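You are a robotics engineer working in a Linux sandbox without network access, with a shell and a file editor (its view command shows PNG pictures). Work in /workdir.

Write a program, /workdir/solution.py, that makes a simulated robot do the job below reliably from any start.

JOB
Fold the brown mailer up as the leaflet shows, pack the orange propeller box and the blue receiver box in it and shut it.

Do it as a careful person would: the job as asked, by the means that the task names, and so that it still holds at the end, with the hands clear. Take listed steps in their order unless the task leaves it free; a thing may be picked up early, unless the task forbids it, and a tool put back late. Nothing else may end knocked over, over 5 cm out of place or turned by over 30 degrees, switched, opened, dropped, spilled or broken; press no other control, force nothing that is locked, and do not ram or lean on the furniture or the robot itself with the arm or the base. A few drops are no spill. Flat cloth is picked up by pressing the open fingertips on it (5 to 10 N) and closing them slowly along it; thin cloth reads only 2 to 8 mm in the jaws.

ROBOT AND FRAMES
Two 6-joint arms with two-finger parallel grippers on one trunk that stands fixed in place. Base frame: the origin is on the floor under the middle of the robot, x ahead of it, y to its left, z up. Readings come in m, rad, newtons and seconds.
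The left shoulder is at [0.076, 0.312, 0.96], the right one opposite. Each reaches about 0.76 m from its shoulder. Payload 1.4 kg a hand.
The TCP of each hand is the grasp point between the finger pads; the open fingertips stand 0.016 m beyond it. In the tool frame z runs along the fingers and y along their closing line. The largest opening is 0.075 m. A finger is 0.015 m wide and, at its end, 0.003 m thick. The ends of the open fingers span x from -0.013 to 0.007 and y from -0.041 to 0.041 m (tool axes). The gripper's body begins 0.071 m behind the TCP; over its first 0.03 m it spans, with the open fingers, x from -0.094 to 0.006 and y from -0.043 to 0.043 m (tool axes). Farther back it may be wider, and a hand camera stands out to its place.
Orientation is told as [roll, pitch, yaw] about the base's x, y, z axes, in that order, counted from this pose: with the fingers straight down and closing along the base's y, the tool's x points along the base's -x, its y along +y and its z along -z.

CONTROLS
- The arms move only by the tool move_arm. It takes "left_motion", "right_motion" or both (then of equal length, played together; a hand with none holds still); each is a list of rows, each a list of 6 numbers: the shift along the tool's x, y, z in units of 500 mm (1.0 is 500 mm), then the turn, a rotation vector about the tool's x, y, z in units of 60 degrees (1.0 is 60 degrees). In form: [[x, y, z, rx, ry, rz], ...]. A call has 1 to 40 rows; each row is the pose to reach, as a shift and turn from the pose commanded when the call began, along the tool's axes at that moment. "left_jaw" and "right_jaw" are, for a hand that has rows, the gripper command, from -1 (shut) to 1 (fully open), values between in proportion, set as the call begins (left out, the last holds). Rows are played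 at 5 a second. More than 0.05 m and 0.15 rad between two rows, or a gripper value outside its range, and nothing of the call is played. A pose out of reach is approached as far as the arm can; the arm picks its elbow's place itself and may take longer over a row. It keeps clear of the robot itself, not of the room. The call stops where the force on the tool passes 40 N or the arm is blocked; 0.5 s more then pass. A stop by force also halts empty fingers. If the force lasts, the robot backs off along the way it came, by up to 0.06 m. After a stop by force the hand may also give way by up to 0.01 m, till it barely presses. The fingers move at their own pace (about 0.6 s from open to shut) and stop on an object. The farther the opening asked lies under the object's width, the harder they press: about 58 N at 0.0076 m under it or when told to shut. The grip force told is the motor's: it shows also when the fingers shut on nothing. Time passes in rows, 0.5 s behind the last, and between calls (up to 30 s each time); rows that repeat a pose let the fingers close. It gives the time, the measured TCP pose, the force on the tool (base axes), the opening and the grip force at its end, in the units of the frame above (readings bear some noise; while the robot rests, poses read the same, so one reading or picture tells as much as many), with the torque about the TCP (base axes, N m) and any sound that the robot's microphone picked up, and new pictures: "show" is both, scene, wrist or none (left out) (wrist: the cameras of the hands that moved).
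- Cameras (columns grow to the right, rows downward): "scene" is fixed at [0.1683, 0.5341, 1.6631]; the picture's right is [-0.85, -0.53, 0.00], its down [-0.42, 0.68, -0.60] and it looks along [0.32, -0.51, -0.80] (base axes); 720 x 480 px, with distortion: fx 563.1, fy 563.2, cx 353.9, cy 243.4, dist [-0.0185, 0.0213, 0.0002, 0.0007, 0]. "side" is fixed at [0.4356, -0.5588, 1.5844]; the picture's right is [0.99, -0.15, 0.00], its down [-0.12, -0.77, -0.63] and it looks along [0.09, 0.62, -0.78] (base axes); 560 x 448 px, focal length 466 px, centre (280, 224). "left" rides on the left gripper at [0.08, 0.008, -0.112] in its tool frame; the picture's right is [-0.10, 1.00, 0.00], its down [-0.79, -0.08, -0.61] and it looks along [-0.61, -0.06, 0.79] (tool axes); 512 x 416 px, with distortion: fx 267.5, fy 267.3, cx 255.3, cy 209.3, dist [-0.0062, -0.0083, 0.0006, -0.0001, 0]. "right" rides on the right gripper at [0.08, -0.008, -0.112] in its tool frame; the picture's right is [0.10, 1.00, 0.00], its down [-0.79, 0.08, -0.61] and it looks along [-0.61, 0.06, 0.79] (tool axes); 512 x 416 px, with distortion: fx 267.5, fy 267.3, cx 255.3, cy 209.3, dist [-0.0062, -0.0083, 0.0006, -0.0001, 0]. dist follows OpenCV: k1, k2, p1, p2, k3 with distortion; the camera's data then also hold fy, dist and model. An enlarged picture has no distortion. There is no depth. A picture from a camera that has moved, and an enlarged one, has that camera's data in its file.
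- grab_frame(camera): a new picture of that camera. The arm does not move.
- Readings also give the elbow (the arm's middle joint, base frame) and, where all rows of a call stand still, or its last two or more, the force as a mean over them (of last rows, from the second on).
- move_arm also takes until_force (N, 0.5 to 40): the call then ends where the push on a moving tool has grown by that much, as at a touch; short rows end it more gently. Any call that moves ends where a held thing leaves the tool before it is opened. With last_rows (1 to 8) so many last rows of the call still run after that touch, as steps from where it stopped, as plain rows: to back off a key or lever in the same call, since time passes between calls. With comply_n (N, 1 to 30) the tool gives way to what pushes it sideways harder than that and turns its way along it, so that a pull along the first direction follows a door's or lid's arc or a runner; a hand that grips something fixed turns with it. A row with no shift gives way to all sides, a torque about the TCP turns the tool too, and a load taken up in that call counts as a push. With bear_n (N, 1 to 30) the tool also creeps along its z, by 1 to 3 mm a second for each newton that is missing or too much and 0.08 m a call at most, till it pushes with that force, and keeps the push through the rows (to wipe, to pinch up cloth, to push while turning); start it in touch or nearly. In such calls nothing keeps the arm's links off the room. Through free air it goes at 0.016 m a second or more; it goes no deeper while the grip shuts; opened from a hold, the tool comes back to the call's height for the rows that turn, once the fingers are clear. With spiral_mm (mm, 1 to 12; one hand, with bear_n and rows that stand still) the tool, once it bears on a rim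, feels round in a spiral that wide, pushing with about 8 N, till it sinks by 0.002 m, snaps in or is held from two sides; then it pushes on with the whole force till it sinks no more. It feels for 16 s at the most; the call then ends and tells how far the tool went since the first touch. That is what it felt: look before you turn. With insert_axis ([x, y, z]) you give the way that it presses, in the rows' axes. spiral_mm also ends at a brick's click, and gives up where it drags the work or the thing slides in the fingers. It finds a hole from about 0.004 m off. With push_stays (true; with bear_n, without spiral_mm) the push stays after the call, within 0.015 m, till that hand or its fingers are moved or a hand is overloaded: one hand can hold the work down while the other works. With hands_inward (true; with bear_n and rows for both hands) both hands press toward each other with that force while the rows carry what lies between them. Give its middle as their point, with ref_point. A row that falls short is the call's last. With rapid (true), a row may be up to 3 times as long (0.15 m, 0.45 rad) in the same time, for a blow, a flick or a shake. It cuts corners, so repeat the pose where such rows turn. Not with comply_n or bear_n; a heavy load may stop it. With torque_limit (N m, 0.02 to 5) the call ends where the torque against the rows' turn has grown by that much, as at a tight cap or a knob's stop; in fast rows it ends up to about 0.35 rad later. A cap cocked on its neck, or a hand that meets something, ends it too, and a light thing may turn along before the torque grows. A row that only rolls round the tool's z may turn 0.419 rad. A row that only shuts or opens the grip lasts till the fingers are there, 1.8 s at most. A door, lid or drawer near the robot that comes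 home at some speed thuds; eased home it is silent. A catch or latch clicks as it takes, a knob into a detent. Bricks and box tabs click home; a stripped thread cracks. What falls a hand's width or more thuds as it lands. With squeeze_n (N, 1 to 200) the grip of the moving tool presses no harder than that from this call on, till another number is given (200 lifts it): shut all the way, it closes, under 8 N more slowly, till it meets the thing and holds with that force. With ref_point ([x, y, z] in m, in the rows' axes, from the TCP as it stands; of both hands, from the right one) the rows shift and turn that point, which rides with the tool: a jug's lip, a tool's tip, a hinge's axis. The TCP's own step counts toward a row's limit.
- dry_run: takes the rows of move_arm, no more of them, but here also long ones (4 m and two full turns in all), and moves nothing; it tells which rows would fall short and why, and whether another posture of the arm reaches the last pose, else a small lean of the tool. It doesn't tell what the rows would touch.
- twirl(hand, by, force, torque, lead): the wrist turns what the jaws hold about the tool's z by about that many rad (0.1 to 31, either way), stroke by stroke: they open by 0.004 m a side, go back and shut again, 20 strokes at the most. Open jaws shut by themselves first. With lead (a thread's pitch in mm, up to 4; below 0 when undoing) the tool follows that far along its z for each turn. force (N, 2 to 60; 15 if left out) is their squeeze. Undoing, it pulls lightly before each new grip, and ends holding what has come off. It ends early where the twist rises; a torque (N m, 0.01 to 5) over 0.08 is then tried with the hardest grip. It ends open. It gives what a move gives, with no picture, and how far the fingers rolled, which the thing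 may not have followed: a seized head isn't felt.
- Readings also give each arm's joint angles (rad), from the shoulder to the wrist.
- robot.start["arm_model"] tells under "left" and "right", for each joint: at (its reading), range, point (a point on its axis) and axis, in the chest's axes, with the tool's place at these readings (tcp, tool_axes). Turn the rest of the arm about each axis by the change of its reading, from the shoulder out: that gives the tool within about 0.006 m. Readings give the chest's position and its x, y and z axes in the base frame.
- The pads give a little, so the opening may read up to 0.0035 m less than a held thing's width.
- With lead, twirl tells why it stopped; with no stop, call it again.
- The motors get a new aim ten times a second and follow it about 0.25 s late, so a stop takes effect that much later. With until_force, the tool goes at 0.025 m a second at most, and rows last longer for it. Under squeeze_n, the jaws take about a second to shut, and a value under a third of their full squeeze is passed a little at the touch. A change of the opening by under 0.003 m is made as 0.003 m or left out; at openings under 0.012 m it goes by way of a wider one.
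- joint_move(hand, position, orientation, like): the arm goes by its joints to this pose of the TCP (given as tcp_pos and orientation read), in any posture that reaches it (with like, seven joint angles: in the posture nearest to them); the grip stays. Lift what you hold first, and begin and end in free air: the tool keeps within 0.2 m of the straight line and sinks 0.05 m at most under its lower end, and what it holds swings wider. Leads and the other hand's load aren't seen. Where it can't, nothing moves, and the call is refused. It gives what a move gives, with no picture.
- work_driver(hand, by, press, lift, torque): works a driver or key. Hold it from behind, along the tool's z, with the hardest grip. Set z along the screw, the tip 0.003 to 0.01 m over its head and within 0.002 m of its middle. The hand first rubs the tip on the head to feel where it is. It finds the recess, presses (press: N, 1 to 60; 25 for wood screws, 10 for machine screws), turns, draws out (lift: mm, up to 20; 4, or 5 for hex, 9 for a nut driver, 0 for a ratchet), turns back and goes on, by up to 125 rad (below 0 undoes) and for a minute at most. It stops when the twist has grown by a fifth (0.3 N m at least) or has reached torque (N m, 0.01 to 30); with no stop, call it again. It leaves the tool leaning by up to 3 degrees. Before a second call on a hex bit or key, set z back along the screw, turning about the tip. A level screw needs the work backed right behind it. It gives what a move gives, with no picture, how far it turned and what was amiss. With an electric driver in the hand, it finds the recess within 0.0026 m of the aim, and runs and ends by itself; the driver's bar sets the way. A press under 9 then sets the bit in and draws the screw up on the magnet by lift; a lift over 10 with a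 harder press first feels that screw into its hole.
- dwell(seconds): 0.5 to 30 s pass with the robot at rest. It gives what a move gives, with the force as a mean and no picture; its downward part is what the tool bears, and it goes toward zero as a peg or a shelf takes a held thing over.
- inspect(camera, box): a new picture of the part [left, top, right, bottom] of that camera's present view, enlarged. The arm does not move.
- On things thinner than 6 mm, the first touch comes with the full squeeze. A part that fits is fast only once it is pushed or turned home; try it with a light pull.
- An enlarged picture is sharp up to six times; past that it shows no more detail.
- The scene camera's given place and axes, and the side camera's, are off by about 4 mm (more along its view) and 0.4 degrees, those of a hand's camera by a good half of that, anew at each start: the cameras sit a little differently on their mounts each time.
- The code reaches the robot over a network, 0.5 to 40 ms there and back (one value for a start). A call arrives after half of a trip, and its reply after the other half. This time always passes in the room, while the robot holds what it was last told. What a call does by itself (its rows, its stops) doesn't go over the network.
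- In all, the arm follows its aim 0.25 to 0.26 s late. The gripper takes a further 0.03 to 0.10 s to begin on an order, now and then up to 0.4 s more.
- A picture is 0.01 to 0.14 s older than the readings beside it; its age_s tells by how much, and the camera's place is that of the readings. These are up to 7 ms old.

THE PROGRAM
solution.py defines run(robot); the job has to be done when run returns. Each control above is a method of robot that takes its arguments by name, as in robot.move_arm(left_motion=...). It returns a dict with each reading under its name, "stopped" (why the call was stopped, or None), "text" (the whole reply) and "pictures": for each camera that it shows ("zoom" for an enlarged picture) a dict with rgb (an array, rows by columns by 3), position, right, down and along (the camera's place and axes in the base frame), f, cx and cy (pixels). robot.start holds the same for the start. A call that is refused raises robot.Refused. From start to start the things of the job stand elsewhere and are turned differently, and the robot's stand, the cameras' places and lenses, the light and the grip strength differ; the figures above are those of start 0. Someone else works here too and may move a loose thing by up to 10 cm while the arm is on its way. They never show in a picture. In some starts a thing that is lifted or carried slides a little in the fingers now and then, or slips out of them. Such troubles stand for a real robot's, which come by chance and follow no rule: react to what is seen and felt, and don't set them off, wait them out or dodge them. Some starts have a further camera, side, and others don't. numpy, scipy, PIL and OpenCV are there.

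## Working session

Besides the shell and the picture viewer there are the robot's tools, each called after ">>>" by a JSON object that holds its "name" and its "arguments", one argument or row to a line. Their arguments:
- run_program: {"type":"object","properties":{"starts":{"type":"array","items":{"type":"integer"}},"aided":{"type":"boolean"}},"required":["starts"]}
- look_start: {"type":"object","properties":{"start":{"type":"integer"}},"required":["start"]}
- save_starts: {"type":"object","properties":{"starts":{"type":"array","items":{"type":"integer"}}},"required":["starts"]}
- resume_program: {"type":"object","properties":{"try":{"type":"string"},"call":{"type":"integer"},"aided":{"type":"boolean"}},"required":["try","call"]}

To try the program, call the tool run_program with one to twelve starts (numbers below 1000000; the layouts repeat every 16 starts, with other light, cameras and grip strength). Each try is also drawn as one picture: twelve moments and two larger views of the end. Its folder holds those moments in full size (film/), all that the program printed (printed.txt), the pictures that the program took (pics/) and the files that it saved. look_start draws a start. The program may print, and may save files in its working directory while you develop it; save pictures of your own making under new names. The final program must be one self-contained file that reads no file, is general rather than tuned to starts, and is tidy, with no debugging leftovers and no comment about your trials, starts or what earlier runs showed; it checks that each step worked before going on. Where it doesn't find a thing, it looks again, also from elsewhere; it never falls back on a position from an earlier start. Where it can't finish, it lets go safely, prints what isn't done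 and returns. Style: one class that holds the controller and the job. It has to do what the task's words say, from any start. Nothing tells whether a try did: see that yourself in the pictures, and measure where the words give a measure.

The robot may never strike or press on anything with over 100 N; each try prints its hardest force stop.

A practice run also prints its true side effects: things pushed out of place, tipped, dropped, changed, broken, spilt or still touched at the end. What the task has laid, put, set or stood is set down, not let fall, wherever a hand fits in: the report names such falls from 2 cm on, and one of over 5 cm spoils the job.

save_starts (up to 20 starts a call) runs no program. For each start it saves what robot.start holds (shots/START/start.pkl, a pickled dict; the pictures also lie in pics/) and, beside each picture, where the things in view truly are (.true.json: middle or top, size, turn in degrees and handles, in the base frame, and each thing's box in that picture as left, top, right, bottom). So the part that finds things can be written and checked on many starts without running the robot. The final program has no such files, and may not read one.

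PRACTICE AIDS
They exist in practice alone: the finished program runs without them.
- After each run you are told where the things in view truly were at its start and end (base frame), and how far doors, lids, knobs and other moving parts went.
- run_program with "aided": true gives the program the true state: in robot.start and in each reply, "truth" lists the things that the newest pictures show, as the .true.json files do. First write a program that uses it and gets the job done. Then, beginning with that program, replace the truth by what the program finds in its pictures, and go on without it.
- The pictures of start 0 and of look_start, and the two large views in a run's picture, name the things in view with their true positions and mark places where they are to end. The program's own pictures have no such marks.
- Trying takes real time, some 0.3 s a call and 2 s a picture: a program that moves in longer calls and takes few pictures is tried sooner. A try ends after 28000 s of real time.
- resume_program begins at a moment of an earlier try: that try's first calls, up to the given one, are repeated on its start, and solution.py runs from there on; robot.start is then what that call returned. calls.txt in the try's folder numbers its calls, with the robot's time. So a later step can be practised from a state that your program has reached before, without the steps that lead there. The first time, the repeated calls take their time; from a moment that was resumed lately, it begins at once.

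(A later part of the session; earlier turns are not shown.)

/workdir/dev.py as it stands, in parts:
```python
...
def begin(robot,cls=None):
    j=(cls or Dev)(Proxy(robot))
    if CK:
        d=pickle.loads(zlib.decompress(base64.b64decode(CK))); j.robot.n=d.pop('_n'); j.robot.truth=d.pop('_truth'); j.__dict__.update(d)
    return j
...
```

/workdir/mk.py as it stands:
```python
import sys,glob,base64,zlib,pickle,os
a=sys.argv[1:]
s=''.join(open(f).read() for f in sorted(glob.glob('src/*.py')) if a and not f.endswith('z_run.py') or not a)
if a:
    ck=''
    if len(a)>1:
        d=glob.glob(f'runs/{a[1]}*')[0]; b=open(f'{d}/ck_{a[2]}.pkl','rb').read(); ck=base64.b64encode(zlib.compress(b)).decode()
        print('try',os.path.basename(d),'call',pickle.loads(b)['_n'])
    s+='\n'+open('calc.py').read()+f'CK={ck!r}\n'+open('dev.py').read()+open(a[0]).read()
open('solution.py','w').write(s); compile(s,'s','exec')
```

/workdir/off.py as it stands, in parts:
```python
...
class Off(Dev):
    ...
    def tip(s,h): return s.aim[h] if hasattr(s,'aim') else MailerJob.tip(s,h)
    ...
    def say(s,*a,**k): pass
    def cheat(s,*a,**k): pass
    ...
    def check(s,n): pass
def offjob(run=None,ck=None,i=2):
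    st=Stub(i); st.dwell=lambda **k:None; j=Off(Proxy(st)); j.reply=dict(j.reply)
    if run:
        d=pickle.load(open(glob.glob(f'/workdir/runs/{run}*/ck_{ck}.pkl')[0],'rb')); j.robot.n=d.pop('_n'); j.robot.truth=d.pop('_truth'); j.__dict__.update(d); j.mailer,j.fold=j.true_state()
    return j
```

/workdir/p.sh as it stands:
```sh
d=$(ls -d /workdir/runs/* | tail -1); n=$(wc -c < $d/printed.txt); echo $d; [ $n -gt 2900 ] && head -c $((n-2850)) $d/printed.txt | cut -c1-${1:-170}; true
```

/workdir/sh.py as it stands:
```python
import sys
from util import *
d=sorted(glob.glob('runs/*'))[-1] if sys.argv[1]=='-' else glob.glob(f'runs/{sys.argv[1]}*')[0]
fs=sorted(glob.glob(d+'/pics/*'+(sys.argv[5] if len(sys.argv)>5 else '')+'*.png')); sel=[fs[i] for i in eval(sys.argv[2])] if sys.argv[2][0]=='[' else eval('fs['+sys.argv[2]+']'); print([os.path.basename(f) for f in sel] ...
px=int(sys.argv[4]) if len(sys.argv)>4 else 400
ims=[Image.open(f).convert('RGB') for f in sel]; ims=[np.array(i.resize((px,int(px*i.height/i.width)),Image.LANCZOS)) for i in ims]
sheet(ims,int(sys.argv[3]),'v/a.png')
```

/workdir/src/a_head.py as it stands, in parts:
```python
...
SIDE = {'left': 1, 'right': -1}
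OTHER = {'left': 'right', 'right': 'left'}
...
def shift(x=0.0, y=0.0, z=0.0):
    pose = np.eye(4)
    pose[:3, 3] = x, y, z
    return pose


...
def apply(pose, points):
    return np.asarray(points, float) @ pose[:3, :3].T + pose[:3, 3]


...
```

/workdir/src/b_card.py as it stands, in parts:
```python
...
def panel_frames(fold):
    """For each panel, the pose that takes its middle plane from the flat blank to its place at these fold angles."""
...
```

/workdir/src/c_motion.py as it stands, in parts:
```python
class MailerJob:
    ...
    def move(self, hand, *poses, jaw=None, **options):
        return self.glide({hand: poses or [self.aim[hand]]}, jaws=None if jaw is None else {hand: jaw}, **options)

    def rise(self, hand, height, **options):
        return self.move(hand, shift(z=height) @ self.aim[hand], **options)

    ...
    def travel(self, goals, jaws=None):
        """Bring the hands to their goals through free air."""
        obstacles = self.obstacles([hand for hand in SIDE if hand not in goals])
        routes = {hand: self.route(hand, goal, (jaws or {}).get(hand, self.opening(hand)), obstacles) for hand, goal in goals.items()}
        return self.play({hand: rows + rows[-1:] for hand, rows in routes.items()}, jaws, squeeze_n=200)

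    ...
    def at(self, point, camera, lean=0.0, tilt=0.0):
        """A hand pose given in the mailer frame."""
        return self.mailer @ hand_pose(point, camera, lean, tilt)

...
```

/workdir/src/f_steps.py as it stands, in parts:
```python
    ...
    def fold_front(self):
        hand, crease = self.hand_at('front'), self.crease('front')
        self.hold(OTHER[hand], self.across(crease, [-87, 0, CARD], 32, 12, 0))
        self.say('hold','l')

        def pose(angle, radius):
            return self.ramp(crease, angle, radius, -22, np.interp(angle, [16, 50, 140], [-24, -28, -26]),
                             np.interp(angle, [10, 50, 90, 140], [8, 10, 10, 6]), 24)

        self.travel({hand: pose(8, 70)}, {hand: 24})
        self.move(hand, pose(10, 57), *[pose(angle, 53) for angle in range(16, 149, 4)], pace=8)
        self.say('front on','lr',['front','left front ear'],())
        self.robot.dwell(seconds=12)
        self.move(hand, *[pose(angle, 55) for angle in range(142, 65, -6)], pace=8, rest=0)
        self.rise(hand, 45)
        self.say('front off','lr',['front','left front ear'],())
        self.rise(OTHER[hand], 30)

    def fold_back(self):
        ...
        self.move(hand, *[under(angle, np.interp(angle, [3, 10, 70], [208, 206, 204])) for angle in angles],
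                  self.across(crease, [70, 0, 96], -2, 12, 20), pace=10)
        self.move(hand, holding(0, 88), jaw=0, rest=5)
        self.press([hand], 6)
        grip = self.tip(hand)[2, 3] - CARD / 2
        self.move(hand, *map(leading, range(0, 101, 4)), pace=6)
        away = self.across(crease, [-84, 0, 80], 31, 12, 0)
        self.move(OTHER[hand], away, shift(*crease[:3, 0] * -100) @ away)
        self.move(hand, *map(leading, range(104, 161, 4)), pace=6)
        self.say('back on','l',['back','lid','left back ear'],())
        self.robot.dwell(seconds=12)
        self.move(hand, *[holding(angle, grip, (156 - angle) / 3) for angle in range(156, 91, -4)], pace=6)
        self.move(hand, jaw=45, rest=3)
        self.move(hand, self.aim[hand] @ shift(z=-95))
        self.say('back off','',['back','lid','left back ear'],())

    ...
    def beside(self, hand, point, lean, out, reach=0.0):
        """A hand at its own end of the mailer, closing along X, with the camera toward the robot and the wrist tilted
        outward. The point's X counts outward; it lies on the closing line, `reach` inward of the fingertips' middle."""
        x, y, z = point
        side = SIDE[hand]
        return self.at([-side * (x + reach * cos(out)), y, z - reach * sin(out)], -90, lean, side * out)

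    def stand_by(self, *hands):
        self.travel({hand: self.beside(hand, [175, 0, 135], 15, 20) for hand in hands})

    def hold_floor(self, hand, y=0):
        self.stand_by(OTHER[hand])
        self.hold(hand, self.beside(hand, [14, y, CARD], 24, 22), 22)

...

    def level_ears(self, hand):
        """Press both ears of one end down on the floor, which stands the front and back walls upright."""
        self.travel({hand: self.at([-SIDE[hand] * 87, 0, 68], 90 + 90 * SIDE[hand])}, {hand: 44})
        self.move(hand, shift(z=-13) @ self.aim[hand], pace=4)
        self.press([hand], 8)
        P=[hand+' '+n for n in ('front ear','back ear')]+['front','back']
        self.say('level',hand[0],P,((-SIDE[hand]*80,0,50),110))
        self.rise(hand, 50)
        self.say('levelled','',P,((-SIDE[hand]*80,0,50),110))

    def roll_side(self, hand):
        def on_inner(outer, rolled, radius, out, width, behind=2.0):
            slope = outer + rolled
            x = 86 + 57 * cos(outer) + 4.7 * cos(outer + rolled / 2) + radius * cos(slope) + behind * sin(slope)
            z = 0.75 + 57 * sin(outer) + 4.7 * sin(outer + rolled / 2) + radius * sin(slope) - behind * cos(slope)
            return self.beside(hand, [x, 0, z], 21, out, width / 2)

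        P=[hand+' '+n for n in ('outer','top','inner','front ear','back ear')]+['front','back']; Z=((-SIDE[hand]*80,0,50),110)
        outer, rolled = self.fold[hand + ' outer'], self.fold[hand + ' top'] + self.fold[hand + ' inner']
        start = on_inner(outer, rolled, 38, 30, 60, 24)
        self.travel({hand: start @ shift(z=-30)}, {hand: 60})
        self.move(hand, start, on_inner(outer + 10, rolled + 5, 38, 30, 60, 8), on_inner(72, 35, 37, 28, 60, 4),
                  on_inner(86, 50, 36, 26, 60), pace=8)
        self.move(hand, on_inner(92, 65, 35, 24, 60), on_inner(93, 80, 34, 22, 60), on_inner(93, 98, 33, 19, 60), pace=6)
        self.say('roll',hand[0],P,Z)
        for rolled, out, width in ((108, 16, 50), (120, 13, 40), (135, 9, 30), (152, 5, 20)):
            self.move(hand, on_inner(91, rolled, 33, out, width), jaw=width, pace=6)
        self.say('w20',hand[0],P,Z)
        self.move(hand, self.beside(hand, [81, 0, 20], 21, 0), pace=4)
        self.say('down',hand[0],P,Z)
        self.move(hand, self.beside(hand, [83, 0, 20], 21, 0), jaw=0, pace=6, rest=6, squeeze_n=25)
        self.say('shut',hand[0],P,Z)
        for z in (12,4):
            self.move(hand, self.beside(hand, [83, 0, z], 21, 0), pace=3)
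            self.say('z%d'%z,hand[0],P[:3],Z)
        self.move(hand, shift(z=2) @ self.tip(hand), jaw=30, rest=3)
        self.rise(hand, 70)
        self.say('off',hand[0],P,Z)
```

>>> {"name": "run_program", "arguments": {
  "starts": [2],
  "aided": true
}}

```text
start 2: the program ran to its end; ended at 479 s after 272 calls; force stops 0; side effects: spares mailer is still touched; picture: runs/044_start2/film.png
truly, at the start (base frame, m): brown mailer middle [0.392, -0.06, 0.741], turned -84.0 degrees; orange propeller box middle [0.579, 0.179, 0.748], turned 143.0 degrees; brown mailer inside top [0.396, -0.06, 0.742], turned -84.0 degrees; blue receiver box middle [0.53, -0.328, 0.748], turned -76.0 degrees; arm middle [0.406, 0.555, 0.763], turned -140.0 degrees; gold thumb nut middle [0.459, 0.546, 0.768], turned -90.0 degrees; top deck middle [0.459, 0.6, 0.766], turned -90.0 degrees; carbon bottom plate middle [0.459, 0.6, 0.754], turned -90.0 degrees; scrap tray middle [0.469, 0.345, 0.755], turned -90.0 degrees; arm middle [0.512, 0.555, 0.763], turned -40.0 degrees; arm middle [0.406, 0.645, 0.763], turned 140.0 degrees; gold thumb nut middle [0.459, 0.654, 0.768], turned -90.0 degrees; quadcopter motor middle [0.334, -0.57, 0.754], turned 30.0 degrees; quadcopter motor middle [0.334, -0.635, 0.754], turned -50.0 degrees; yellow flight battery middle [0.409, -0.565, 0.75], turned -78.0 degrees; arm middle [0.512, 0.645, 0.763], turned 40.0 degrees
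truly, at the end (base frame, m): brown mailer middle [0.434, -0.099, 0.741], turned -91.0 degrees; orange propeller box middle [0.579, 0.179, 0.748], turned 143.0 degrees; brown mailer inside top [0.438, -0.099, 0.742], turned -91.0 degrees; blue receiver box middle [0.53, -0.328, 0.748], turned -76.0 degrees; brown mailer front wall middle [0.38, -0.099, 0.769], turned to 84.9 degrees (shut 90.0, open 0.0); brown mailer back wall middle [0.493, -0.1, 0.768], turned to 72.7 degrees (shut 90.0, open 0.0); brown mailer right back ear middle [0.471, -0.183, 0.773], turned to 89.8 degrees (shut 90.0, open 0.0); brown mailer right outer wall middle [0.433, -0.208, 0.758], turned to 36.9 degrees (shut 90.0, open 0.0); brown mailer right front ear middle [0.36, -0.193, 0.766], turned to -59.0 degrees (shut 90.0, open 0.0); brown mailer left front ear middle [0.403, -0.013, 0.77], turned to 83.0 degrees (shut 90.0, open 0.0); brown mailer left back ear middle [0.472, -0.014, 0.773], turned to 86.0 degrees (shut 90.0, open 0.0); brown mailer right wall top middle [0.432, -0.232, 0.777], turned to 23.8 degrees (shut 90.0, open 0.0); brown mailer left inner wall middle [0.435, 0.047, 0.804], turned to 23.4 degrees (shut 90.0, open 0.0); brown mailer left outer wall middle [0.435, 0.009, 0.759], turned to 38.0 degrees (shut 90.0, open 0.0); brown mailer lid middle [0.534, -0.1, 0.834], turned to -22.7 degrees (shut 90.0, open 0.0); brown mailer left lid wing middle [0.535, -0.001, 0.835], turned to 0.2 degrees (shut 90.0, open 0.0)
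truly, parts that move: brown mailer right inner wall turns from 90 (shut) to 0 (open) degrees: -0 at the start, -0.6 to 18.5 on the way, 7.8 at the end; brown mailer right front ear turns from 90 (shut) to 0 (open) degrees: -0 at the start, -100.9 to 0.1 on the way, -59 at the end; brown mailer right wall top turns from 90 (shut) to 0 (open) degrees: -0 at the start, -0.1 to 46.5 on the way, 23.8 at the end; brown mailer right outer wall turns from 90 (shut) to 0 (open) degrees: -0 at the start, -0.2 to 81.1 on the way, 36.9 at the end; brown mailer left inner wall turns from 90 (shut) to 0 (open) degrees: -0 at the start, -0.5 to 46.6 on the way, 23.4 at the end; brown mailer right back ear turns from 90 (shut) to 0 (open) degrees: 0 at the start, -29 to 152.9 on the way, 89.8 at the end; brown mailer left wall top turns from 90 (shut) to 0 (open) degrees: -0 at the start, -3.4 to 13.7 on the way, 3.5 at the end; brown mailer left back ear turns from 90 (shut) to 0 (open) degrees: 0 at the start, -29 to 146.2 on the way, 86 at the end
r off [72.1, 86.0] [-2.  1.] 0 0
176 ear on l [-63.1 -20.7  17.8] e [-5.8  7.9 -1.5] F [-5.  4.  1.] w 0.0 [82.3, 142.3] [3. 8.] -4 0
178 ear off [82.9, 83.0] [3. 8.] -4 0
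194 ear on r [57.7 32.4 24.6] e [ 0.5 -1.5  0.4] F [ 0. -1.  1.] w 0.0 [70.9, 152.4] [2. 2.] 0 1
196 ear off [70.9, 90.0] [3. 2.] 0 1
201 ear on r [ 59.8 -27.4  23. ] e [2.5 4.7 0.2] F [2. 1. 0.] w 0.0 [78.0, -100.6] [-0.  6.] 4 2
203 ear off [78.0, -100.8] [-0.  6.] 4 2
CK ears 203 t 387.3
222 raised r [168.  -11.4 104.5] e [-0.6 -1.1 -2.3] F [ 0. -1. -0.] w 36.1 [37.9, 24.0, 7.9, -59.1, 89.8, 84.9, 72.6] [1. 1.] 0 0
235 raised l [-169.1   -9.7  107.7] e [-0.5  0.6  0.9] F [ 0.  0. -2.] w 36.1 [38.0, 3.5, 23.5, 83.0, 86.0, 84.9, 72.7] [-1. -0.] 0 0
CK raised 235 t 436.3
WARN 240 ['left'] {'gap': 10.56, 'shelf': 121.47, 'slack': 0.18}
WARN 241 ['left'] {'gap': 8.91, 'shelf': 121.22, 'slack': 0.19}
WARN 242 ['left'] {'gap': 8.13, 'shelf': 120.96, 'slack': 0.19}
WARN 243 ['left'] {'gap': 8.17, 'shelf': 120.66, 'slack': 0.2}
WARN 244 ['left'] {'gap': 9.0, 'shelf': 120.32, 'slack': 0.21}
WARN 245 ['left'] {'gap': 7.05, 'shelf': 119.93, 'slack': 0.21}
WARN 246 ['left'] {'gap': 5.72, 'shelf': 119.51, 'slack': 0.22}
WARN 247 ['left'] {'gap': 5.5, 'shelf': 119.07, 'slack': 0.22}
WARN 248 ['left'] {'gap': 6.13, 'shelf': 118.53, 'slack': 0.23}
WARN 249 ['left'] {'gap': 4.39, 'shelf': 117.96, 'slack': 0.24}
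250 level l [-87.5   0.7  67.3] e [-0.5  0.7 39.5] F [ 0. -1.  1.] w 44.1 [83.0, 86.0, 84.9, 72.7] [-1.  1.] 0 0
WARN 251 ['left'] {'gap': 8.15, 'shelf': 120.67, 'slack': 0.1}
252 levelled [83.0, 86.0, 84.9, 72.7] [-1.  1.] 0 0
CK level 252 t 451.9
256 roll l [-76.3  -0.9  86.1] e [-1.3 -0.9 39.6] F [0. 1. 0.] w 60.0 [38.0, 3.5, 23.4, 83.0, 86.0, 84.9, 72.7] [-1.  1.] 0 0
261 w20 l [-74.2  -0.5  69.5] e [-0.6 -0.5 40.1] F [-2. -0. -0.] w 20.1 [38.0, 3.5, 23.4, 83.0, 86.0, 84.9, 72.7] [-2.  1.] 0 0
263 down l [-81.8   0.   58.8] e [-0.8  0.  38.8] F [1. 2. 0.] w 20.1 [38.0, 3.5, 23.4, 83.0, 86.0, 84.9, 72.7] [-2.  1.] 0 0
265 shut l [-84.2  -0.3  58. ] e [-1.2 -0.3 38. ] F [ 0. -1.  0.] w 0.0 [38.0, 3.5, 23.4, 83.0, 86.0, 84.9, 72.7] [-2.  2.] 0 0
267 z12 l [-83.8  -0.   52.1] e [-0.8 -0.  40.1] F [-1. -0.  0.] w 0.0 [38.0, 3.5, 23.4] [-2.  2.] 0 0
269 z4 l [-83.9   0.1  44.1] e [-0.9  0.1 40.1] F [ 1. -0.  1.] w 0.0 [38.0, 3.5, 23.4] [-2.  2.] 0 0
272 off l [-84.8  -0.8 153.4] e [-0.9 -0.9 37.3] F [-1. -0. -0.] w 30.0 [38.0, 3.5, 23.4, 83.0, 86.0, 84.9, 72.7] [-2.  2.] 0 0
CK rolled 272 t 478.7
```

```bash
cd /workdir && sh p.sh
```

```text
/workdir/runs/044_start2
CK placed 20 t 48.0
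60 loose [11.1, 9.3, 0.1, -0.1] [1. 4.] -1 0
CK looseA 61 t 110.1
70 hold l [ 2.  29.9  1.1] e [ 2.  -6.1 11.2] F [ 0.  6. 13.] w 0.0
73 front on l [ 2.1 29.4  1. ] e [ 2.1 -6.6 11.1] F [-1.  5. 12.] w 0.0 r [-22.   -4.8  27.8] e [ -1.2 -12.1  -1.8] F [-0. -7.  8.] w 24.3 [158.0, -54.4] [ 1. -6.] 0 0
77 front off l [ 1.9 29.2  1.3] e [ 1.9 -6.8 11.4] F [-1.  4. 11.] w 0.0 r [-20.5 -55.7  93.4] e [-0.6 -1.  -1.7] F [-0.  0. -1.] w 24.3 [96.2, -39.9] [ 1. -7.] 0 0
CK front 80 t 155.4
WARN 101 ['left'] {'gap': 999.0, 'shelf': 110.77, 'slack': 0.01}
102 back on l [ -1.3  -2.7 109.7] e [-1.3  2.9 11.2] F [ 1. -0. 13.] w 1.1 [148.7, -58.5, -11.3] [-1. -6.] 0 0
WARN 104 ['left'] {'gap': 999.0, 'shelf': 112.01, '
```

```bash
cd /workdir && sed -n 9,20p runs/044*/printed.txt | cut -c1-170; python sh.py - "[-19,-18,-17,-16]" 4 380
```

```text
102 back on l [ -1.3  -2.7 109.7] e [-1.3  2.9 11.2] F [ 1. -0. 13.] w 1.1 [148.7, -58.5, -11.3] [-1. -6.] 0 0
WARN 104 ['left'] {'gap': 999.0, 'shelf': 112.01, 'slack': 0.02}
107 back off [87.7, -22.4, -13.8] [-2. -5.] 0 0
CK back 107 t 215.7
116 steered [89.7, 85.2, -22.3] [0. 0.] 0 0
CK B 116 t 235.3
137 loose [0.1, -1.2, 7.1] [1. 1.] 0 0
157 loose [-0.0, 1.2, 2.6] [4. 0.] 0 0
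CK loose 158 t 291.3
169 ear on l [-58.   30.1  21.9] e [-0.7  0.   1. ] F [-1. -1.  1.] w 0.0 [72.1, 146.2] [-1.  0.] 0 0
171 ear off [72.1, 86.0] [-2.  1.] 0 0
176 ear on l [-63.1 -20.7  17.8] e [-5.8  7.9 -1.5] F [-5.  4.  1.] w 0.0 [82.3, 142.3] [3. 8.] -4 0
['230_zoom.png', '231_zoom.png', '235_zoom.png', '237_zoom.png']
```

```bash
cd /workdir && python - <<'EOF'
s=open('src/f_steps.py').read()
s=s.replace("range(16, 149, 4)], pace=8)","range(16, 141, 4)], pace=8)").replace("range(142, 65, -6)","range(134, 65, -6)")
s=s.replace("range(104, 161, 4)), pace=6)","range(104, 153, 4)), pace=6)").replace("(156 - angle) / 3) for angle in range(156, 91, -4)]","(148 - angle) / 3) for angle in range(148, 91, -4)]")
s=s.replace("self.travel({hand: self.at([-SIDE[hand] * 87, 0, 68], 90 + 90 * SIDE[hand])}, {hand: 44})","self.travel({hand: self.at([-SIDE[hand] * 88, 0, 72], 90 + 90 * SIDE[hand], 12)}, {hand: 44})").replace("shift(z=-13) @ self.aim[hand], pace=4)","shift(z=-17) @ self.aim[hand], pace=4)")
s=s.replace("""        self.rise(hand, 50)
        self.say('levelled','',P,((-SIDE[hand]*80,0,50),110))
""","")
s=s.replace("""        self.say('roll',hand[0],P,Z)
        for rolled, out, width in ((108, 16, 50), (120, 13, 40), (135, 9, 30), (152, 5, 20)):
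""","""        self.move(hand, on_inner(91, 108, 33, 16, 50), jaw=50, pace=6)
        self.say('roll',hand[0],P,Z)
        if level:
            self.level_ears(OTHER[hand])
            self.say('roll',hand[0],P,Z)
        for rolled, out, width in ((120, 13, 40), (135, 9, 30), (152, 5, 20)):
""").replace("def roll_side(self, hand):","def roll_side(self, hand, level):")
open('src/f_steps.py','w').write(s)
EOF
cat > x3.py <<'EOF'
def go(j):
    j.cheat((110,0,30)); j.cheat((-110,0,30)); j.roll_side('left',True); j.check('rolled')
    j.rise('right',50); j.hold_floor('left'); j.cheat((110,0,30)); j.roll_side('right',False); j.rise('left',80); j.stand_by('left','right'); j.cheat(); j.check('rolled2')
def run(robot): go(begin(robot))
EOF
cat > t.py <<'EOF'
from off import *
exec(open('x3.py').read())
j=offjob('042','raised'); go(j)
EOF
python t.py; python mk.py x3.py 042 raised
```

```text
try 042_start2 call 254
```

>>> {"name": "resume_program", "arguments": {
  "try": "042_start2",
  "call": 254,
  "aided": true
}}

```text
start 2: the program ran to its end; ended at 496 s after 73 calls; force stops 0; side effects: none; picture: runs/045_start2/film.png
truly, at the start (base frame, m): brown mailer middle [0.392, -0.06, 0.741], turned -84.0 degrees; orange propeller box middle [0.579, 0.179, 0.748], turned 143.0 degrees; brown mailer inside top [0.396, -0.06, 0.742], turned -84.0 degrees; blue receiver box middle [0.53, -0.328, 0.748], turned -76.0 degrees; arm middle [0.406, 0.555, 0.763], turned -140.0 degrees; gold thumb nut middle [0.459, 0.546, 0.768], turned -90.0 degrees; top deck middle [0.459, 0.6, 0.766], turned -90.0 degrees; carbon bottom plate middle [0.459, 0.6, 0.754], turned -90.0 degrees; scrap tray middle [0.469, 0.345, 0.755], turned -90.0 degrees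; arm middle [0.512, 0.555, 0.763], turned -40.0 degrees; arm middle [0.406, 0.645, 0.763], turned 140.0 degrees; gold thumb nut middle [0.459, 0.654, 0.768], turned -90.0 degrees; quadcopter motor middle [0.334, -0.57, 0.754], turned 30.0 degrees; quadcopter motor middle [0.334, -0.635, 0.754], turned -50.0 degrees; yellow flight battery middle [0.409, -0.565, 0.75], turned -78.0 degrees; arm middle [0.512, 0.645, 0.763], turned 40.0 degrees
truly, at the end (base frame, m): brown mailer middle [0.43, -0.128, 0.741], turned -93.0 degrees; orange propeller box middle [0.579, 0.179, 0.748], turned 143.0 degrees; brown mailer inside top [0.434, -0.128, 0.742], turned -93.0 degrees; blue receiver box middle [0.53, -0.328, 0.748], turned -76.0 degrees; brown mailer left inner wall middle [0.437, -0.014, 0.805], turned to 71.2 degrees (shut 90.0, open 0.0); brown mailer right inner wall middle [0.425, -0.227, 0.804], turned to 71.3 degrees (shut 90.0, open 0.0); brown mailer right wall top middle [0.423, -0.251, 0.787], turned to 27.1 degrees (shut 90.0, open 0.0); brown mailer left wall top middle [0.438, 0.002, 0.781], turned to 14.0 degrees (shut 90.0, open 0.0); brown mailer right lid wing middle [0.524, -0.232, 0.837], turned to 0.1 degrees (shut 90.0, open 0.0); brown mailer left lid wing middle [0.535, -0.035, 0.837], turned to 0.1 degrees (shut 90.0, open 0.0); brown mailer right outer wall middle [0.424, -0.232, 0.763], turned to 49.9 degrees (shut 90.0, open 0.0); brown mailer left outer wall middle [0.436, -0.021, 0.76], turned to 42.0 degrees (shut 90.0, open 0.0); brown mailer right front ear middle [0.388, -0.214, 0.772], turned to 75.2 degrees (shut 90.0, open 0.0); brown mailer right back ear middle [0.467, -0.219, 0.774], turned to 75.6 degrees (shut 90.0, open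 0.0); brown mailer left back ear middle [0.478, -0.039, 0.774], turned to 70.4 degrees (shut 90.0, open 0.0); brown mailer left front ear middle [0.398, -0.036, 0.772], turned to 73.2 degrees (shut 90.0, open 0.0)
truly, parts that move: brown mailer front wall turns from 90 (shut) to 0 (open) degrees: 76.2 at the start, 73.4 to 77.6 on the way, 75.4 at the end; brown mailer left inner wall turns from 90 (shut) to 0 (open) degrees: 20.6 at the start, 20.6 to 126.2 on the way, 71.2 at the end; brown mailer right front ear turns from 90 (shut) to 0 (open) degrees: 73.3 at the start, 59.8 to 113.1 on the way, 75.2 at the end; brown mailer back wall turns from 90 (shut) to 0 (open) degrees: 64.4 at the start, 64.4 to 67 on the way, 66.7 at the end; brown mailer left wall top turns from 90 (shut) to 0 (open) degrees: 1.4 at the start, 1.4 to 55.6 on the way, 14 at the end; brown mailer right outer wall turns from 90 (shut) to 0 (open) degrees: 38.9 at the start, 25.6 to 96.6 on the way, 49.9 at the end; brown mailer right back ear turns from 90 (shut) to 0 (open) degrees: 75.5 at the start, 60.9 to 106.1 on the way, 75.6 at the end; brown mailer left front ear turns from 90 (shut) to 0 (open) degrees: 73.3 at the start, 73.2 to 115.6 on the way, 73.2 at the end
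261 roll l [-72.8   0.5  47.1] e [0.5 0.5 2.4] F [-3. -3.  2.] w 50.2 [92.3, 18.5, 85.9, 98.4, 94.7, 76.3, 64.6] [-1.  0.] 0 0
275 level r [88.1 -0.8 30.1] e [ 0.1 -0.8  2.2] F [-0. -0.  1.] w 44.1 [67.2, 75.3, 76.2, 64.6] [2. 1.] 0 0
276 roll l [-72.3   1.1  47.7] e [1.  1.1 3. ] F [ 0. -0.  1.] w 50.2 [89.9, 17.1, 89.4, 89.5, 89.5, 76.2, 64.6] [2. 1.] 0 0
280 w20 l [-70.4   0.2  35.9] e [3.3 0.2 6.5] F [-2. -2.  7.] w 20.5 [90.2, 20.6, 126.1, 89.7, 89.8, 76.4, 64.7] [8. 1.] 0 0
282 down l [-72.8   2.9  29.8] e [8.2 2.9 9.8] F [-1. -1.  9.] w 20.5 [90.0, 30.1, 122.7, 89.5, 89.6, 76.5, 64.8] [8. 1.] 0 0
284 shut l [-77.    3.1  27.9] e [6.  3.1 7.9] F [-1. -3.  8.] w 12.2 [90.0, 44.7, 122.4, 89.5, 89.5, 76.9, 64.9] [8. 1.] 0 0
286 z12 l [-79.2   2.6  25.3] e [ 3.8  2.6 13.3] F [-3. -4. 17.] w 6.8 [90.1, 52.6, 123.9] [8. 1.] 0 0
288 z4 l [-80.6   2.   21.4] e [ 2.4  2.  17.4] F [-5. -8. 30.] w 6.1 [90.0, 55.6, 122.6] [8. 1.] 0 0
291 off l [-80.6   0.3  93.4] e [ 0.  -1.8  0.1] F [-1. -1. -1.] w 30.0 [83.8, 28.9, 87.7, 87.7, 86.5, 77.0, 65.4] [-13.  -7.] 0 14
CK rolled 291 t 453.8
309 roll r [72.3  0.4 46.3] e [-1.1  0.4  1.6] F [ 1. -0.  1.] w 49.8 [92.1, 11.7, 97.4, 96.5, 94.5, 74.0, 66.8] [1. 1.] 0 0
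313 w20 r [77.3  0.5 33.8] e [3.6 0.5 4.4] F [ 2. -1. 10.] w 22.0 [90.0, 26.0, 123.0, 89.5, 89.5, 74.0, 66.8] [1. 1.] 0 0
315 down r [79.1  2.2 27. ] e [-1.9  2.2  7. ] F [ 1. -5. 19.] w 21.7 [89.8, 36.4, 119.0, 89.4, 89.5, 74.2, 66.9] [1. 1.] 0 0
317 shut r [83.5  2.7 24.8] e [0.5 2.7 4.8] F [ 2. -3. 11.] w 12.5 [90.0, 46.5, 122.3, 89.5, 89.5, 74.6, 67.0] [1. 1.] 0 0
319 z12 r [86.1  2.4 20.8] e [3.1 2.4 8.8] F [ 3. -5. 26.] w 5.7 [90.1, 54.3, 125.3] [1. 1.] 0 0
321 z4 r [86.6  0.7 15.3] e [ 3.6  0.7 11.3] F [ 4. -8. 35.] w 5.7 [90.0, 56.0, 123.6] [1. 1.] 0 0
324 off r [86.6 -1.3 86.5] e [ 0.  -2.  -0.9] F [-1.  0. -1.] w 29.6 [50.1, 27.2, 71.3, 75.3, 75.6, 75.4, 66.8] [1. 1.] 0 0
CK rolled2 327 t 496.1
```

```bash
cd /workdir && cat > x3.py <<'EOF'
def go(j):
    j.rise('right',60); j.stand_by('right'); j.cheat((110,0,30)); j.cheat((-110,0,30)); j.level_ears('left'); j.rise('left',50); 
    j.hold_floor('right'); j.cheat((-110,0,30)); j.say('lev','',['front','back','left front ear','left back ear']); j.check('level')
    j.roll_side('left',False); j.check('rolled')
def run(robot): go(begin(robot))
EOF
python mk.py x3.py 044 raised
```

```text
try 044_start2 call 235
```

>>> {"name": "resume_program", "arguments": {
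  "try": "044_start2",
  "call": 235,
  "aided": true
}}

```text
start 2: the program ran to its end; ended at 487 s after 41 calls; force stops 0; side effects: spares mailer is still touched; picture: runs/046_start2/film.png
truly, at the start (base frame, m): brown mailer middle [0.392, -0.06, 0.741], turned -84.0 degrees; orange propeller box middle [0.579, 0.179, 0.748], turned 143.0 degrees; brown mailer inside top [0.396, -0.06, 0.742], turned -84.0 degrees; blue receiver box middle [0.53, -0.328, 0.748], turned -76.0 degrees; arm middle [0.406, 0.555, 0.763], turned -140.0 degrees; gold thumb nut middle [0.459, 0.546, 0.768], turned -90.0 degrees; top deck middle [0.459, 0.6, 0.766], turned -90.0 degrees; carbon bottom plate middle [0.459, 0.6, 0.754], turned -90.0 degrees; scrap tray middle [0.469, 0.345, 0.755], turned -90.0 degrees; arm middle [0.512, 0.555, 0.763], turned -40.0 degrees; arm middle [0.406, 0.645, 0.763], turned 140.0 degrees; gold thumb nut middle [0.459, 0.654, 0.768], turned -90.0 degrees; quadcopter motor middle [0.334, -0.57, 0.754], turned 30.0 degrees; quadcopter motor middle [0.334, -0.635, 0.754], turned -50.0 degrees; yellow flight battery middle [0.409, -0.565, 0.75], turned -78.0 degrees; arm middle [0.512, 0.645, 0.763], turned 40.0 degrees
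truly, at the end (base frame, m): brown mailer middle [0.437, -0.095, 0.741], turned -90.0 degrees; orange propeller box middle [0.579, 0.179, 0.748], turned 143.0 degrees; brown mailer inside top [0.441, -0.095, 0.742], turned -90.0 degrees; blue receiver box middle [0.53, -0.328, 0.748], turned -76.0 degrees; brown mailer left inner wall middle [0.438, 0.003, 0.803], turned to 72.8 degrees (shut 90.0, open 0.0); brown mailer front wall middle [0.384, -0.094, 0.769], turned to 84.9 degrees (shut 90.0, open 0.0); brown mailer back wall middle [0.496, -0.095, 0.769], turned to 75.0 degrees (shut 90.0, open 0.0); brown mailer left wall top middle [0.438, 0.027, 0.788], turned to 27.4 degrees (shut 90.0, open 0.0); brown mailer right back ear middle [0.473, -0.179, 0.773], turned to 89.8 degrees (shut 90.0, open 0.0); brown mailer left front ear middle [0.407, -0.009, 0.77], turned to 83.0 degrees (shut 90.0, open 0.0); brown mailer left back ear middle [0.475, -0.01, 0.773], turned to 86.0 degrees (shut 90.0, open 0.0); brown mailer left outer wall middle [0.438, 0.009, 0.763], turned to 51.3 degrees (shut 90.0, open 0.0); brown mailer right outer wall middle [0.437, -0.204, 0.758], turned to 36.2 degrees (shut 90.0, open 0.0); brown mailer left lid wing middle [0.535, 0.003, 0.837], turned to 0.2 degrees (shut 90.0, open 0.0); brown mailer right front ear middle [0.364, -0.189, 0.766], turned to -58.8 degrees (shut 90.0, open 0.0); brown mailer right wall top middle [0.436, -0.228, 0.777], turned to 23.7 degrees (shut 90.0, open 0.0)
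truly, parts that move: brown mailer right inner wall turns from 90 (shut) to 0 (open) degrees: -0 at the start, -0.6 to 18.5 on the way, 7.8 at the end; brown mailer right front ear turns from 90 (shut) to 0 (open) degrees: -0 at the start, -100.9 to 0.1 on the way, -58.8 at the end; brown mailer right wall top turns from 90 (shut) to 0 (open) degrees: -0 at the start, -0.1 to 46.5 on the way, 23.7 at the end; brown mailer right outer wall turns from 90 (shut) to 0 (open) degrees: -0 at the start, -0.2 to 81.1 on the way, 36.2 at the end; brown mailer left inner wall turns from 90 (shut) to 0 (open) degrees: -0 at the start, -0.5 to 127.9 on the way, 72.8 at the end; brown mailer right back ear turns from 90 (shut) to 0 (open) degrees: 0 at the start, -29 to 152.9 on the way, 89.8 at the end; brown mailer left wall top turns from 90 (shut) to 0 (open) degrees: -0 at the start, -3.4 to 55.1 on the way, 27.4 at the end; brown mailer left back ear turns from 90 (shut) to 0 (open) degrees: 0 at the start, -29 to 146.2 on the way, 86 at the end
246 level l [-89.3  -1.   53.3] e [-1.3 -1.   4.9] F [0. 1. 7.] w 43.7 [82.9, 85.8, 85.1, 73.3] [0. 0.] 0 0
256 lev [84.9, 73.3, 82.8, 85.7] [0. 0.] 0 0
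CK level 256 t 464.0
261 roll l [-73.    0.9  47.2] e [0.3 0.9 2.5] F [-2. -2.  2.] w 50.2 [90.0, 16.0, 89.5, 89.5, 89.7, 84.8, 73.3] [-1.  1.] 1 0
265 w20 l [-77.8   1.   35.1] e [-4.1  1.   5.7] F [-2.  0.  8.] w 21.3 [90.2, 24.9, 122.2, 89.7, 89.9, 84.7, 73.4] [-1.  1.] 1 0
267 down l [-79.9   2.8  29.3] e [1.1 2.8 9.3] F [-0. -0. 11.] w 21.3 [89.8, 35.0, 118.7, 89.5, 89.4, 84.7, 73.7] [-1.  1.] 0 0
269 shut l [-86.1   2.5  26.5] e [-3.1  2.5  6.5] F [-1. -2.  6.] w 5.7 [90.4, 50.9, 127.8, 89.8, 90.0, 84.7, 74.1] [-1.  1.] 0 0
271 z12 l [-86.9   2.4  24.4] e [-3.9  2.4 12.4] F [-2. -3. 20.] w 5.7 [90.3, 53.4, 125.7] [-1.  1.] 0 0
273 z4 l [-87.4   1.9  22.2] e [-4.4  1.9 18.2] F [-5. -6. 29.] w 5.7 [90.2, 55.1, 124.3] [-1.  1.] 0 0
276 off l [-86.7   1.5  92.7] e [ 0.7 -0.4 -1.5] F [ 0.  0. -0.] w 29.6 [51.3, 27.4, 72.8, 83.0, 86.0, 84.9, 75.0] [-3.  2.] 1 0
CK rolled 276 t 487.1
```

```bash
cd /workdir && python - <<'EOF'
s=open('src/f_steps.py').read()
i=s.index("    def level_ears(self"); k=s.index("    def roll_side(self")
s=s[:i]+'''    def square_wall(self, hand, wall):
        """Take an ear between the fingers and draw its wall upright."""
        ear, sign = f'{hand} {wall} ear', 1 if wall == 'back' else -1

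        def pose(angle):
            frame = panel_frames({**self.fold, wall: angle, ear: 88})[ear]
            x, y, z = apply(frame, [-SIDE[hand] * 113, sign * 78, 0])
            return self.beside(hand, [abs(x), y, z], 21 + sign * (angle - 80) / 2, 0)

        first = self.fold[wall]
        self.travel({hand: pose(first) @ shift(z=-45)}, {hand: 34})
        self.move(hand, pose(first), pace=10)
        self.move(hand, jaw=0, rest=5, squeeze_n=8)
        self.move(hand, *[shift(*self.mailer[:3, 1] * -sign * k * 9) @ pose(first + k * (94 - first)) for k in np.linspace(0, 1, 5)], pace=4, rest=3)
        P=[hand+' '+n for n in ('front ear','back ear')]+['front','back']
        self.say('level',hand[0],P,((-SIDE[hand]*80,0,50),110))
        self.move(hand, self.tip(hand), jaw=30, rest=3, squeeze_n=200)
        self.move(hand, self.aim[hand] @ shift(z=-45))
        self.say('levelled','',P,((-SIDE[hand]*80,0,50),110))

'''+s[k:]
s=s.replace("""        if level:
            self.level_ears(OTHER[hand])
            self.say('roll',hand[0],P,Z)
""","").replace("def roll_side(self, hand, level):","def roll_side(self, hand):")
open('src/f_steps.py','w').write(s)
EOF
cat > x3.py <<'EOF'
def go(j):
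    j.cheat((110,0,30)); j.cheat((-110,0,30)); j.square_wall('left','front'); j.cheat(); j.square_wall('left','back'); 
    j.cheat((-110,0,30)); j.check('level')
    j.roll_side('left'); j.check('rolled')
def run(robot): go(begin(robot))
EOF
cat > t.py <<'EOF'
from off import *
exec(open('x3.py').read())
j=offjob('044','raised'); go(j)
EOF
python t.py; python mk.py x3.py 044 raised
```

```text
try 044_start2 call 235
```

>>> {"name": "resume_program", "arguments": {
  "try": "044_start2",
  "call": 235,
  "aided": true
}}

```text
start 2: the program ran to its end; ended at 487 s after 40 calls; force stops 0; side effects: spares mailer is still touched; picture: runs/047_start2/film.png
truly, at the start (base frame, m): brown mailer middle [0.392, -0.06, 0.741], turned -84.0 degrees; orange propeller box middle [0.579, 0.179, 0.748], turned 143.0 degrees; brown mailer inside top [0.396, -0.06, 0.742], turned -84.0 degrees; blue receiver box middle [0.53, -0.328, 0.748], turned -76.0 degrees; arm middle [0.406, 0.555, 0.763], turned -140.0 degrees; gold thumb nut middle [0.459, 0.546, 0.768], turned -90.0 degrees; top deck middle [0.459, 0.6, 0.766], turned -90.0 degrees; carbon bottom plate middle [0.459, 0.6, 0.754], turned -90.0 degrees; scrap tray middle [0.469, 0.345, 0.755], turned -90.0 degrees; arm middle [0.512, 0.555, 0.763], turned -40.0 degrees; arm middle [0.406, 0.645, 0.763], turned 140.0 degrees; gold thumb nut middle [0.459, 0.654, 0.768], turned -90.0 degrees; quadcopter motor middle [0.334, -0.57, 0.754], turned 30.0 degrees; quadcopter motor middle [0.334, -0.635, 0.754], turned -50.0 degrees; yellow flight battery middle [0.409, -0.565, 0.75], turned -78.0 degrees; arm middle [0.512, 0.645, 0.763], turned 40.0 degrees
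truly, at the end (base frame, m): brown mailer middle [0.435, -0.099, 0.741], turned -91.0 degrees; orange propeller box middle [0.579, 0.179, 0.748], turned 143.0 degrees; brown mailer inside top [0.439, -0.099, 0.742], turned -91.0 degrees; blue receiver box middle [0.53, -0.328, 0.748], turned -76.0 degrees; brown mailer left inner wall middle [0.436, -0.002, 0.802], turned to 76.5 degrees (shut 90.0, open 0.0); brown mailer front wall middle [0.384, -0.098, 0.769], turned to 91.5 degrees (shut 90.0, open 0.0); brown mailer back wall middle [0.488, -0.099, 0.77], turned to 86.1 degrees (shut 90.0, open 0.0); brown mailer left wall top middle [0.436, 0.023, 0.788], turned to 27.6 degrees (shut 90.0, open 0.0); brown mailer right back ear middle [0.464, -0.182, 0.769], turned to 89.8 degrees (shut 90.0, open 0.0); brown mailer left front ear middle [0.408, -0.014, 0.767], turned to 88.3 degrees (shut 90.0, open 0.0); brown mailer left back ear middle [0.467, -0.014, 0.769], turned to 86.0 degrees (shut 90.0, open 0.0); brown mailer left lid wing middle [0.514, -0.001, 0.844], turned to 0.2 degrees (shut 90.0, open 0.0); brown mailer left outer wall middle [0.436, 0.005, 0.763], turned to 51.6 degrees (shut 90.0, open 0.0); brown mailer right outer wall middle [0.433, -0.207, 0.758], turned to 36.9 degrees (shut 90.0, open 0.0); brown mailer right front ear middle [0.364, -0.192, 0.768], turned to -59.0 degrees (shut 90.0, open 0.0); brown mailer lid middle [0.512, -0.1, 0.842], turned to -22.7 degrees (shut 90.0, open 0.0)
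truly, parts that move: brown mailer front wall turns from 90 (shut) to 0 (open) degrees: 84.9 at the start, 84.8 to 92.1 on the way, 91.5 at the end; brown mailer left inner wall turns from 90 (shut) to 0 (open) degrees: 23.5 at the start, 23.4 to 139.5 on the way, 76.5 at the end; brown mailer back wall turns from 90 (shut) to 0 (open) degrees: 72.7 at the start, 72.7 to 86.4 on the way, 86.1 at the end; brown mailer right back ear turns from 90 (shut) to 0 (open) degrees: 89.8 at the start, 89.8 to 89.8 on the way, 89.8 at the end; brown mailer right outer wall turns from 90 (shut) to 0 (open) degrees: 36.9 at the start, 36.9 to 36.9 on the way, 36.9 at the end; brown mailer left wall top turns from 90 (shut) to 0 (open) degrees: 3.5 at the start, 3.5 to 53.8 on the way, 27.6 at the end; brown mailer right front ear turns from 90 (shut) to 0 (open) degrees: -59 at the start, -59 to -59 on the way, -59 at the end; brown mailer left front ear turns from 90 (shut) to 0 (open) degrees: 83 at the start, 83 to 91.1 on the way, 88.3 at the end
242 level l [-88.  -18.4  28.2] e [-3.6 -7.8  2.6] F [-2. -4.  2.] w 1.5 [91.1, 86.0, 92.1, 72.7] [-1.  1.] 0 0
245 levelled [88.2, 86.0, 92.0, 72.7] [-1.  1.] 0 0
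251 level l [-84.5  19.9  30.2] e [-0.   9.3  4.5] F [1. 3. 2.] w 1.5 [88.2, 90.5, 92.0, 86.4] [-0.  1.] 0 0
254 levelled [88.2, 86.0, 92.0, 86.4] [-1.  1.] 0 0
CK level 255 t 462.4
260 roll l [-72.2   0.7  47.4] e [1.2 0.7 2.8] F [-2. -1.  0.] w 49.8 [90.4, 16.8, 88.4, 89.8, 89.9, 92.0, 86.1] [0. 0.] 0 0
264 w20 l [-77.7   0.9  31.7] e [-4.1  0.9  2.2] F [-2. -1.  2.] w 20.1 [90.4, 13.6, 139.0, 89.9, 89.9, 91.6, 86.0] [0. 0.] 0 0
266 down l [-79.1   1.1  24.2] e [1.9 1.1 4.2] F [-2. -1.  3.] w 20.1 [90.4, 17.9, 139.5, 90.0, 90.0, 91.6, 86.0] [0. 0.] 0 0
268 shut l [-85.4   1.8  22.2] e [-2.4  1.8  2.2] F [0. 1. 0.] w 5.3 [90.5, 52.0, 127.5, 89.9, 89.9, 91.5, 86.1] [0. 0.] 0 0
270 z12 l [-85.6   1.   20.5] e [-2.6  1.   8.5] F [-2. -2. 11.] w 5.3 [90.5, 52.9, 126.6] [0. 0.] 0 0
272 z4 l [-86.8   1.1  18.5] e [-3.8  1.1 14.5] F [-2. -4. 24.] w 5.3 [90.4, 53.8, 125.7] [0. 0.] 0 0
275 off l [-87.1   0.4  90.2] e [-0.3 -0.7 -0.3] F [-1. -0. -1.] w 30.4 [51.6, 27.6, 76.5, 88.3, 86.0, 91.5, 86.1] [-0.  1.] 0 0
CK rolled 275 t 486.5
```

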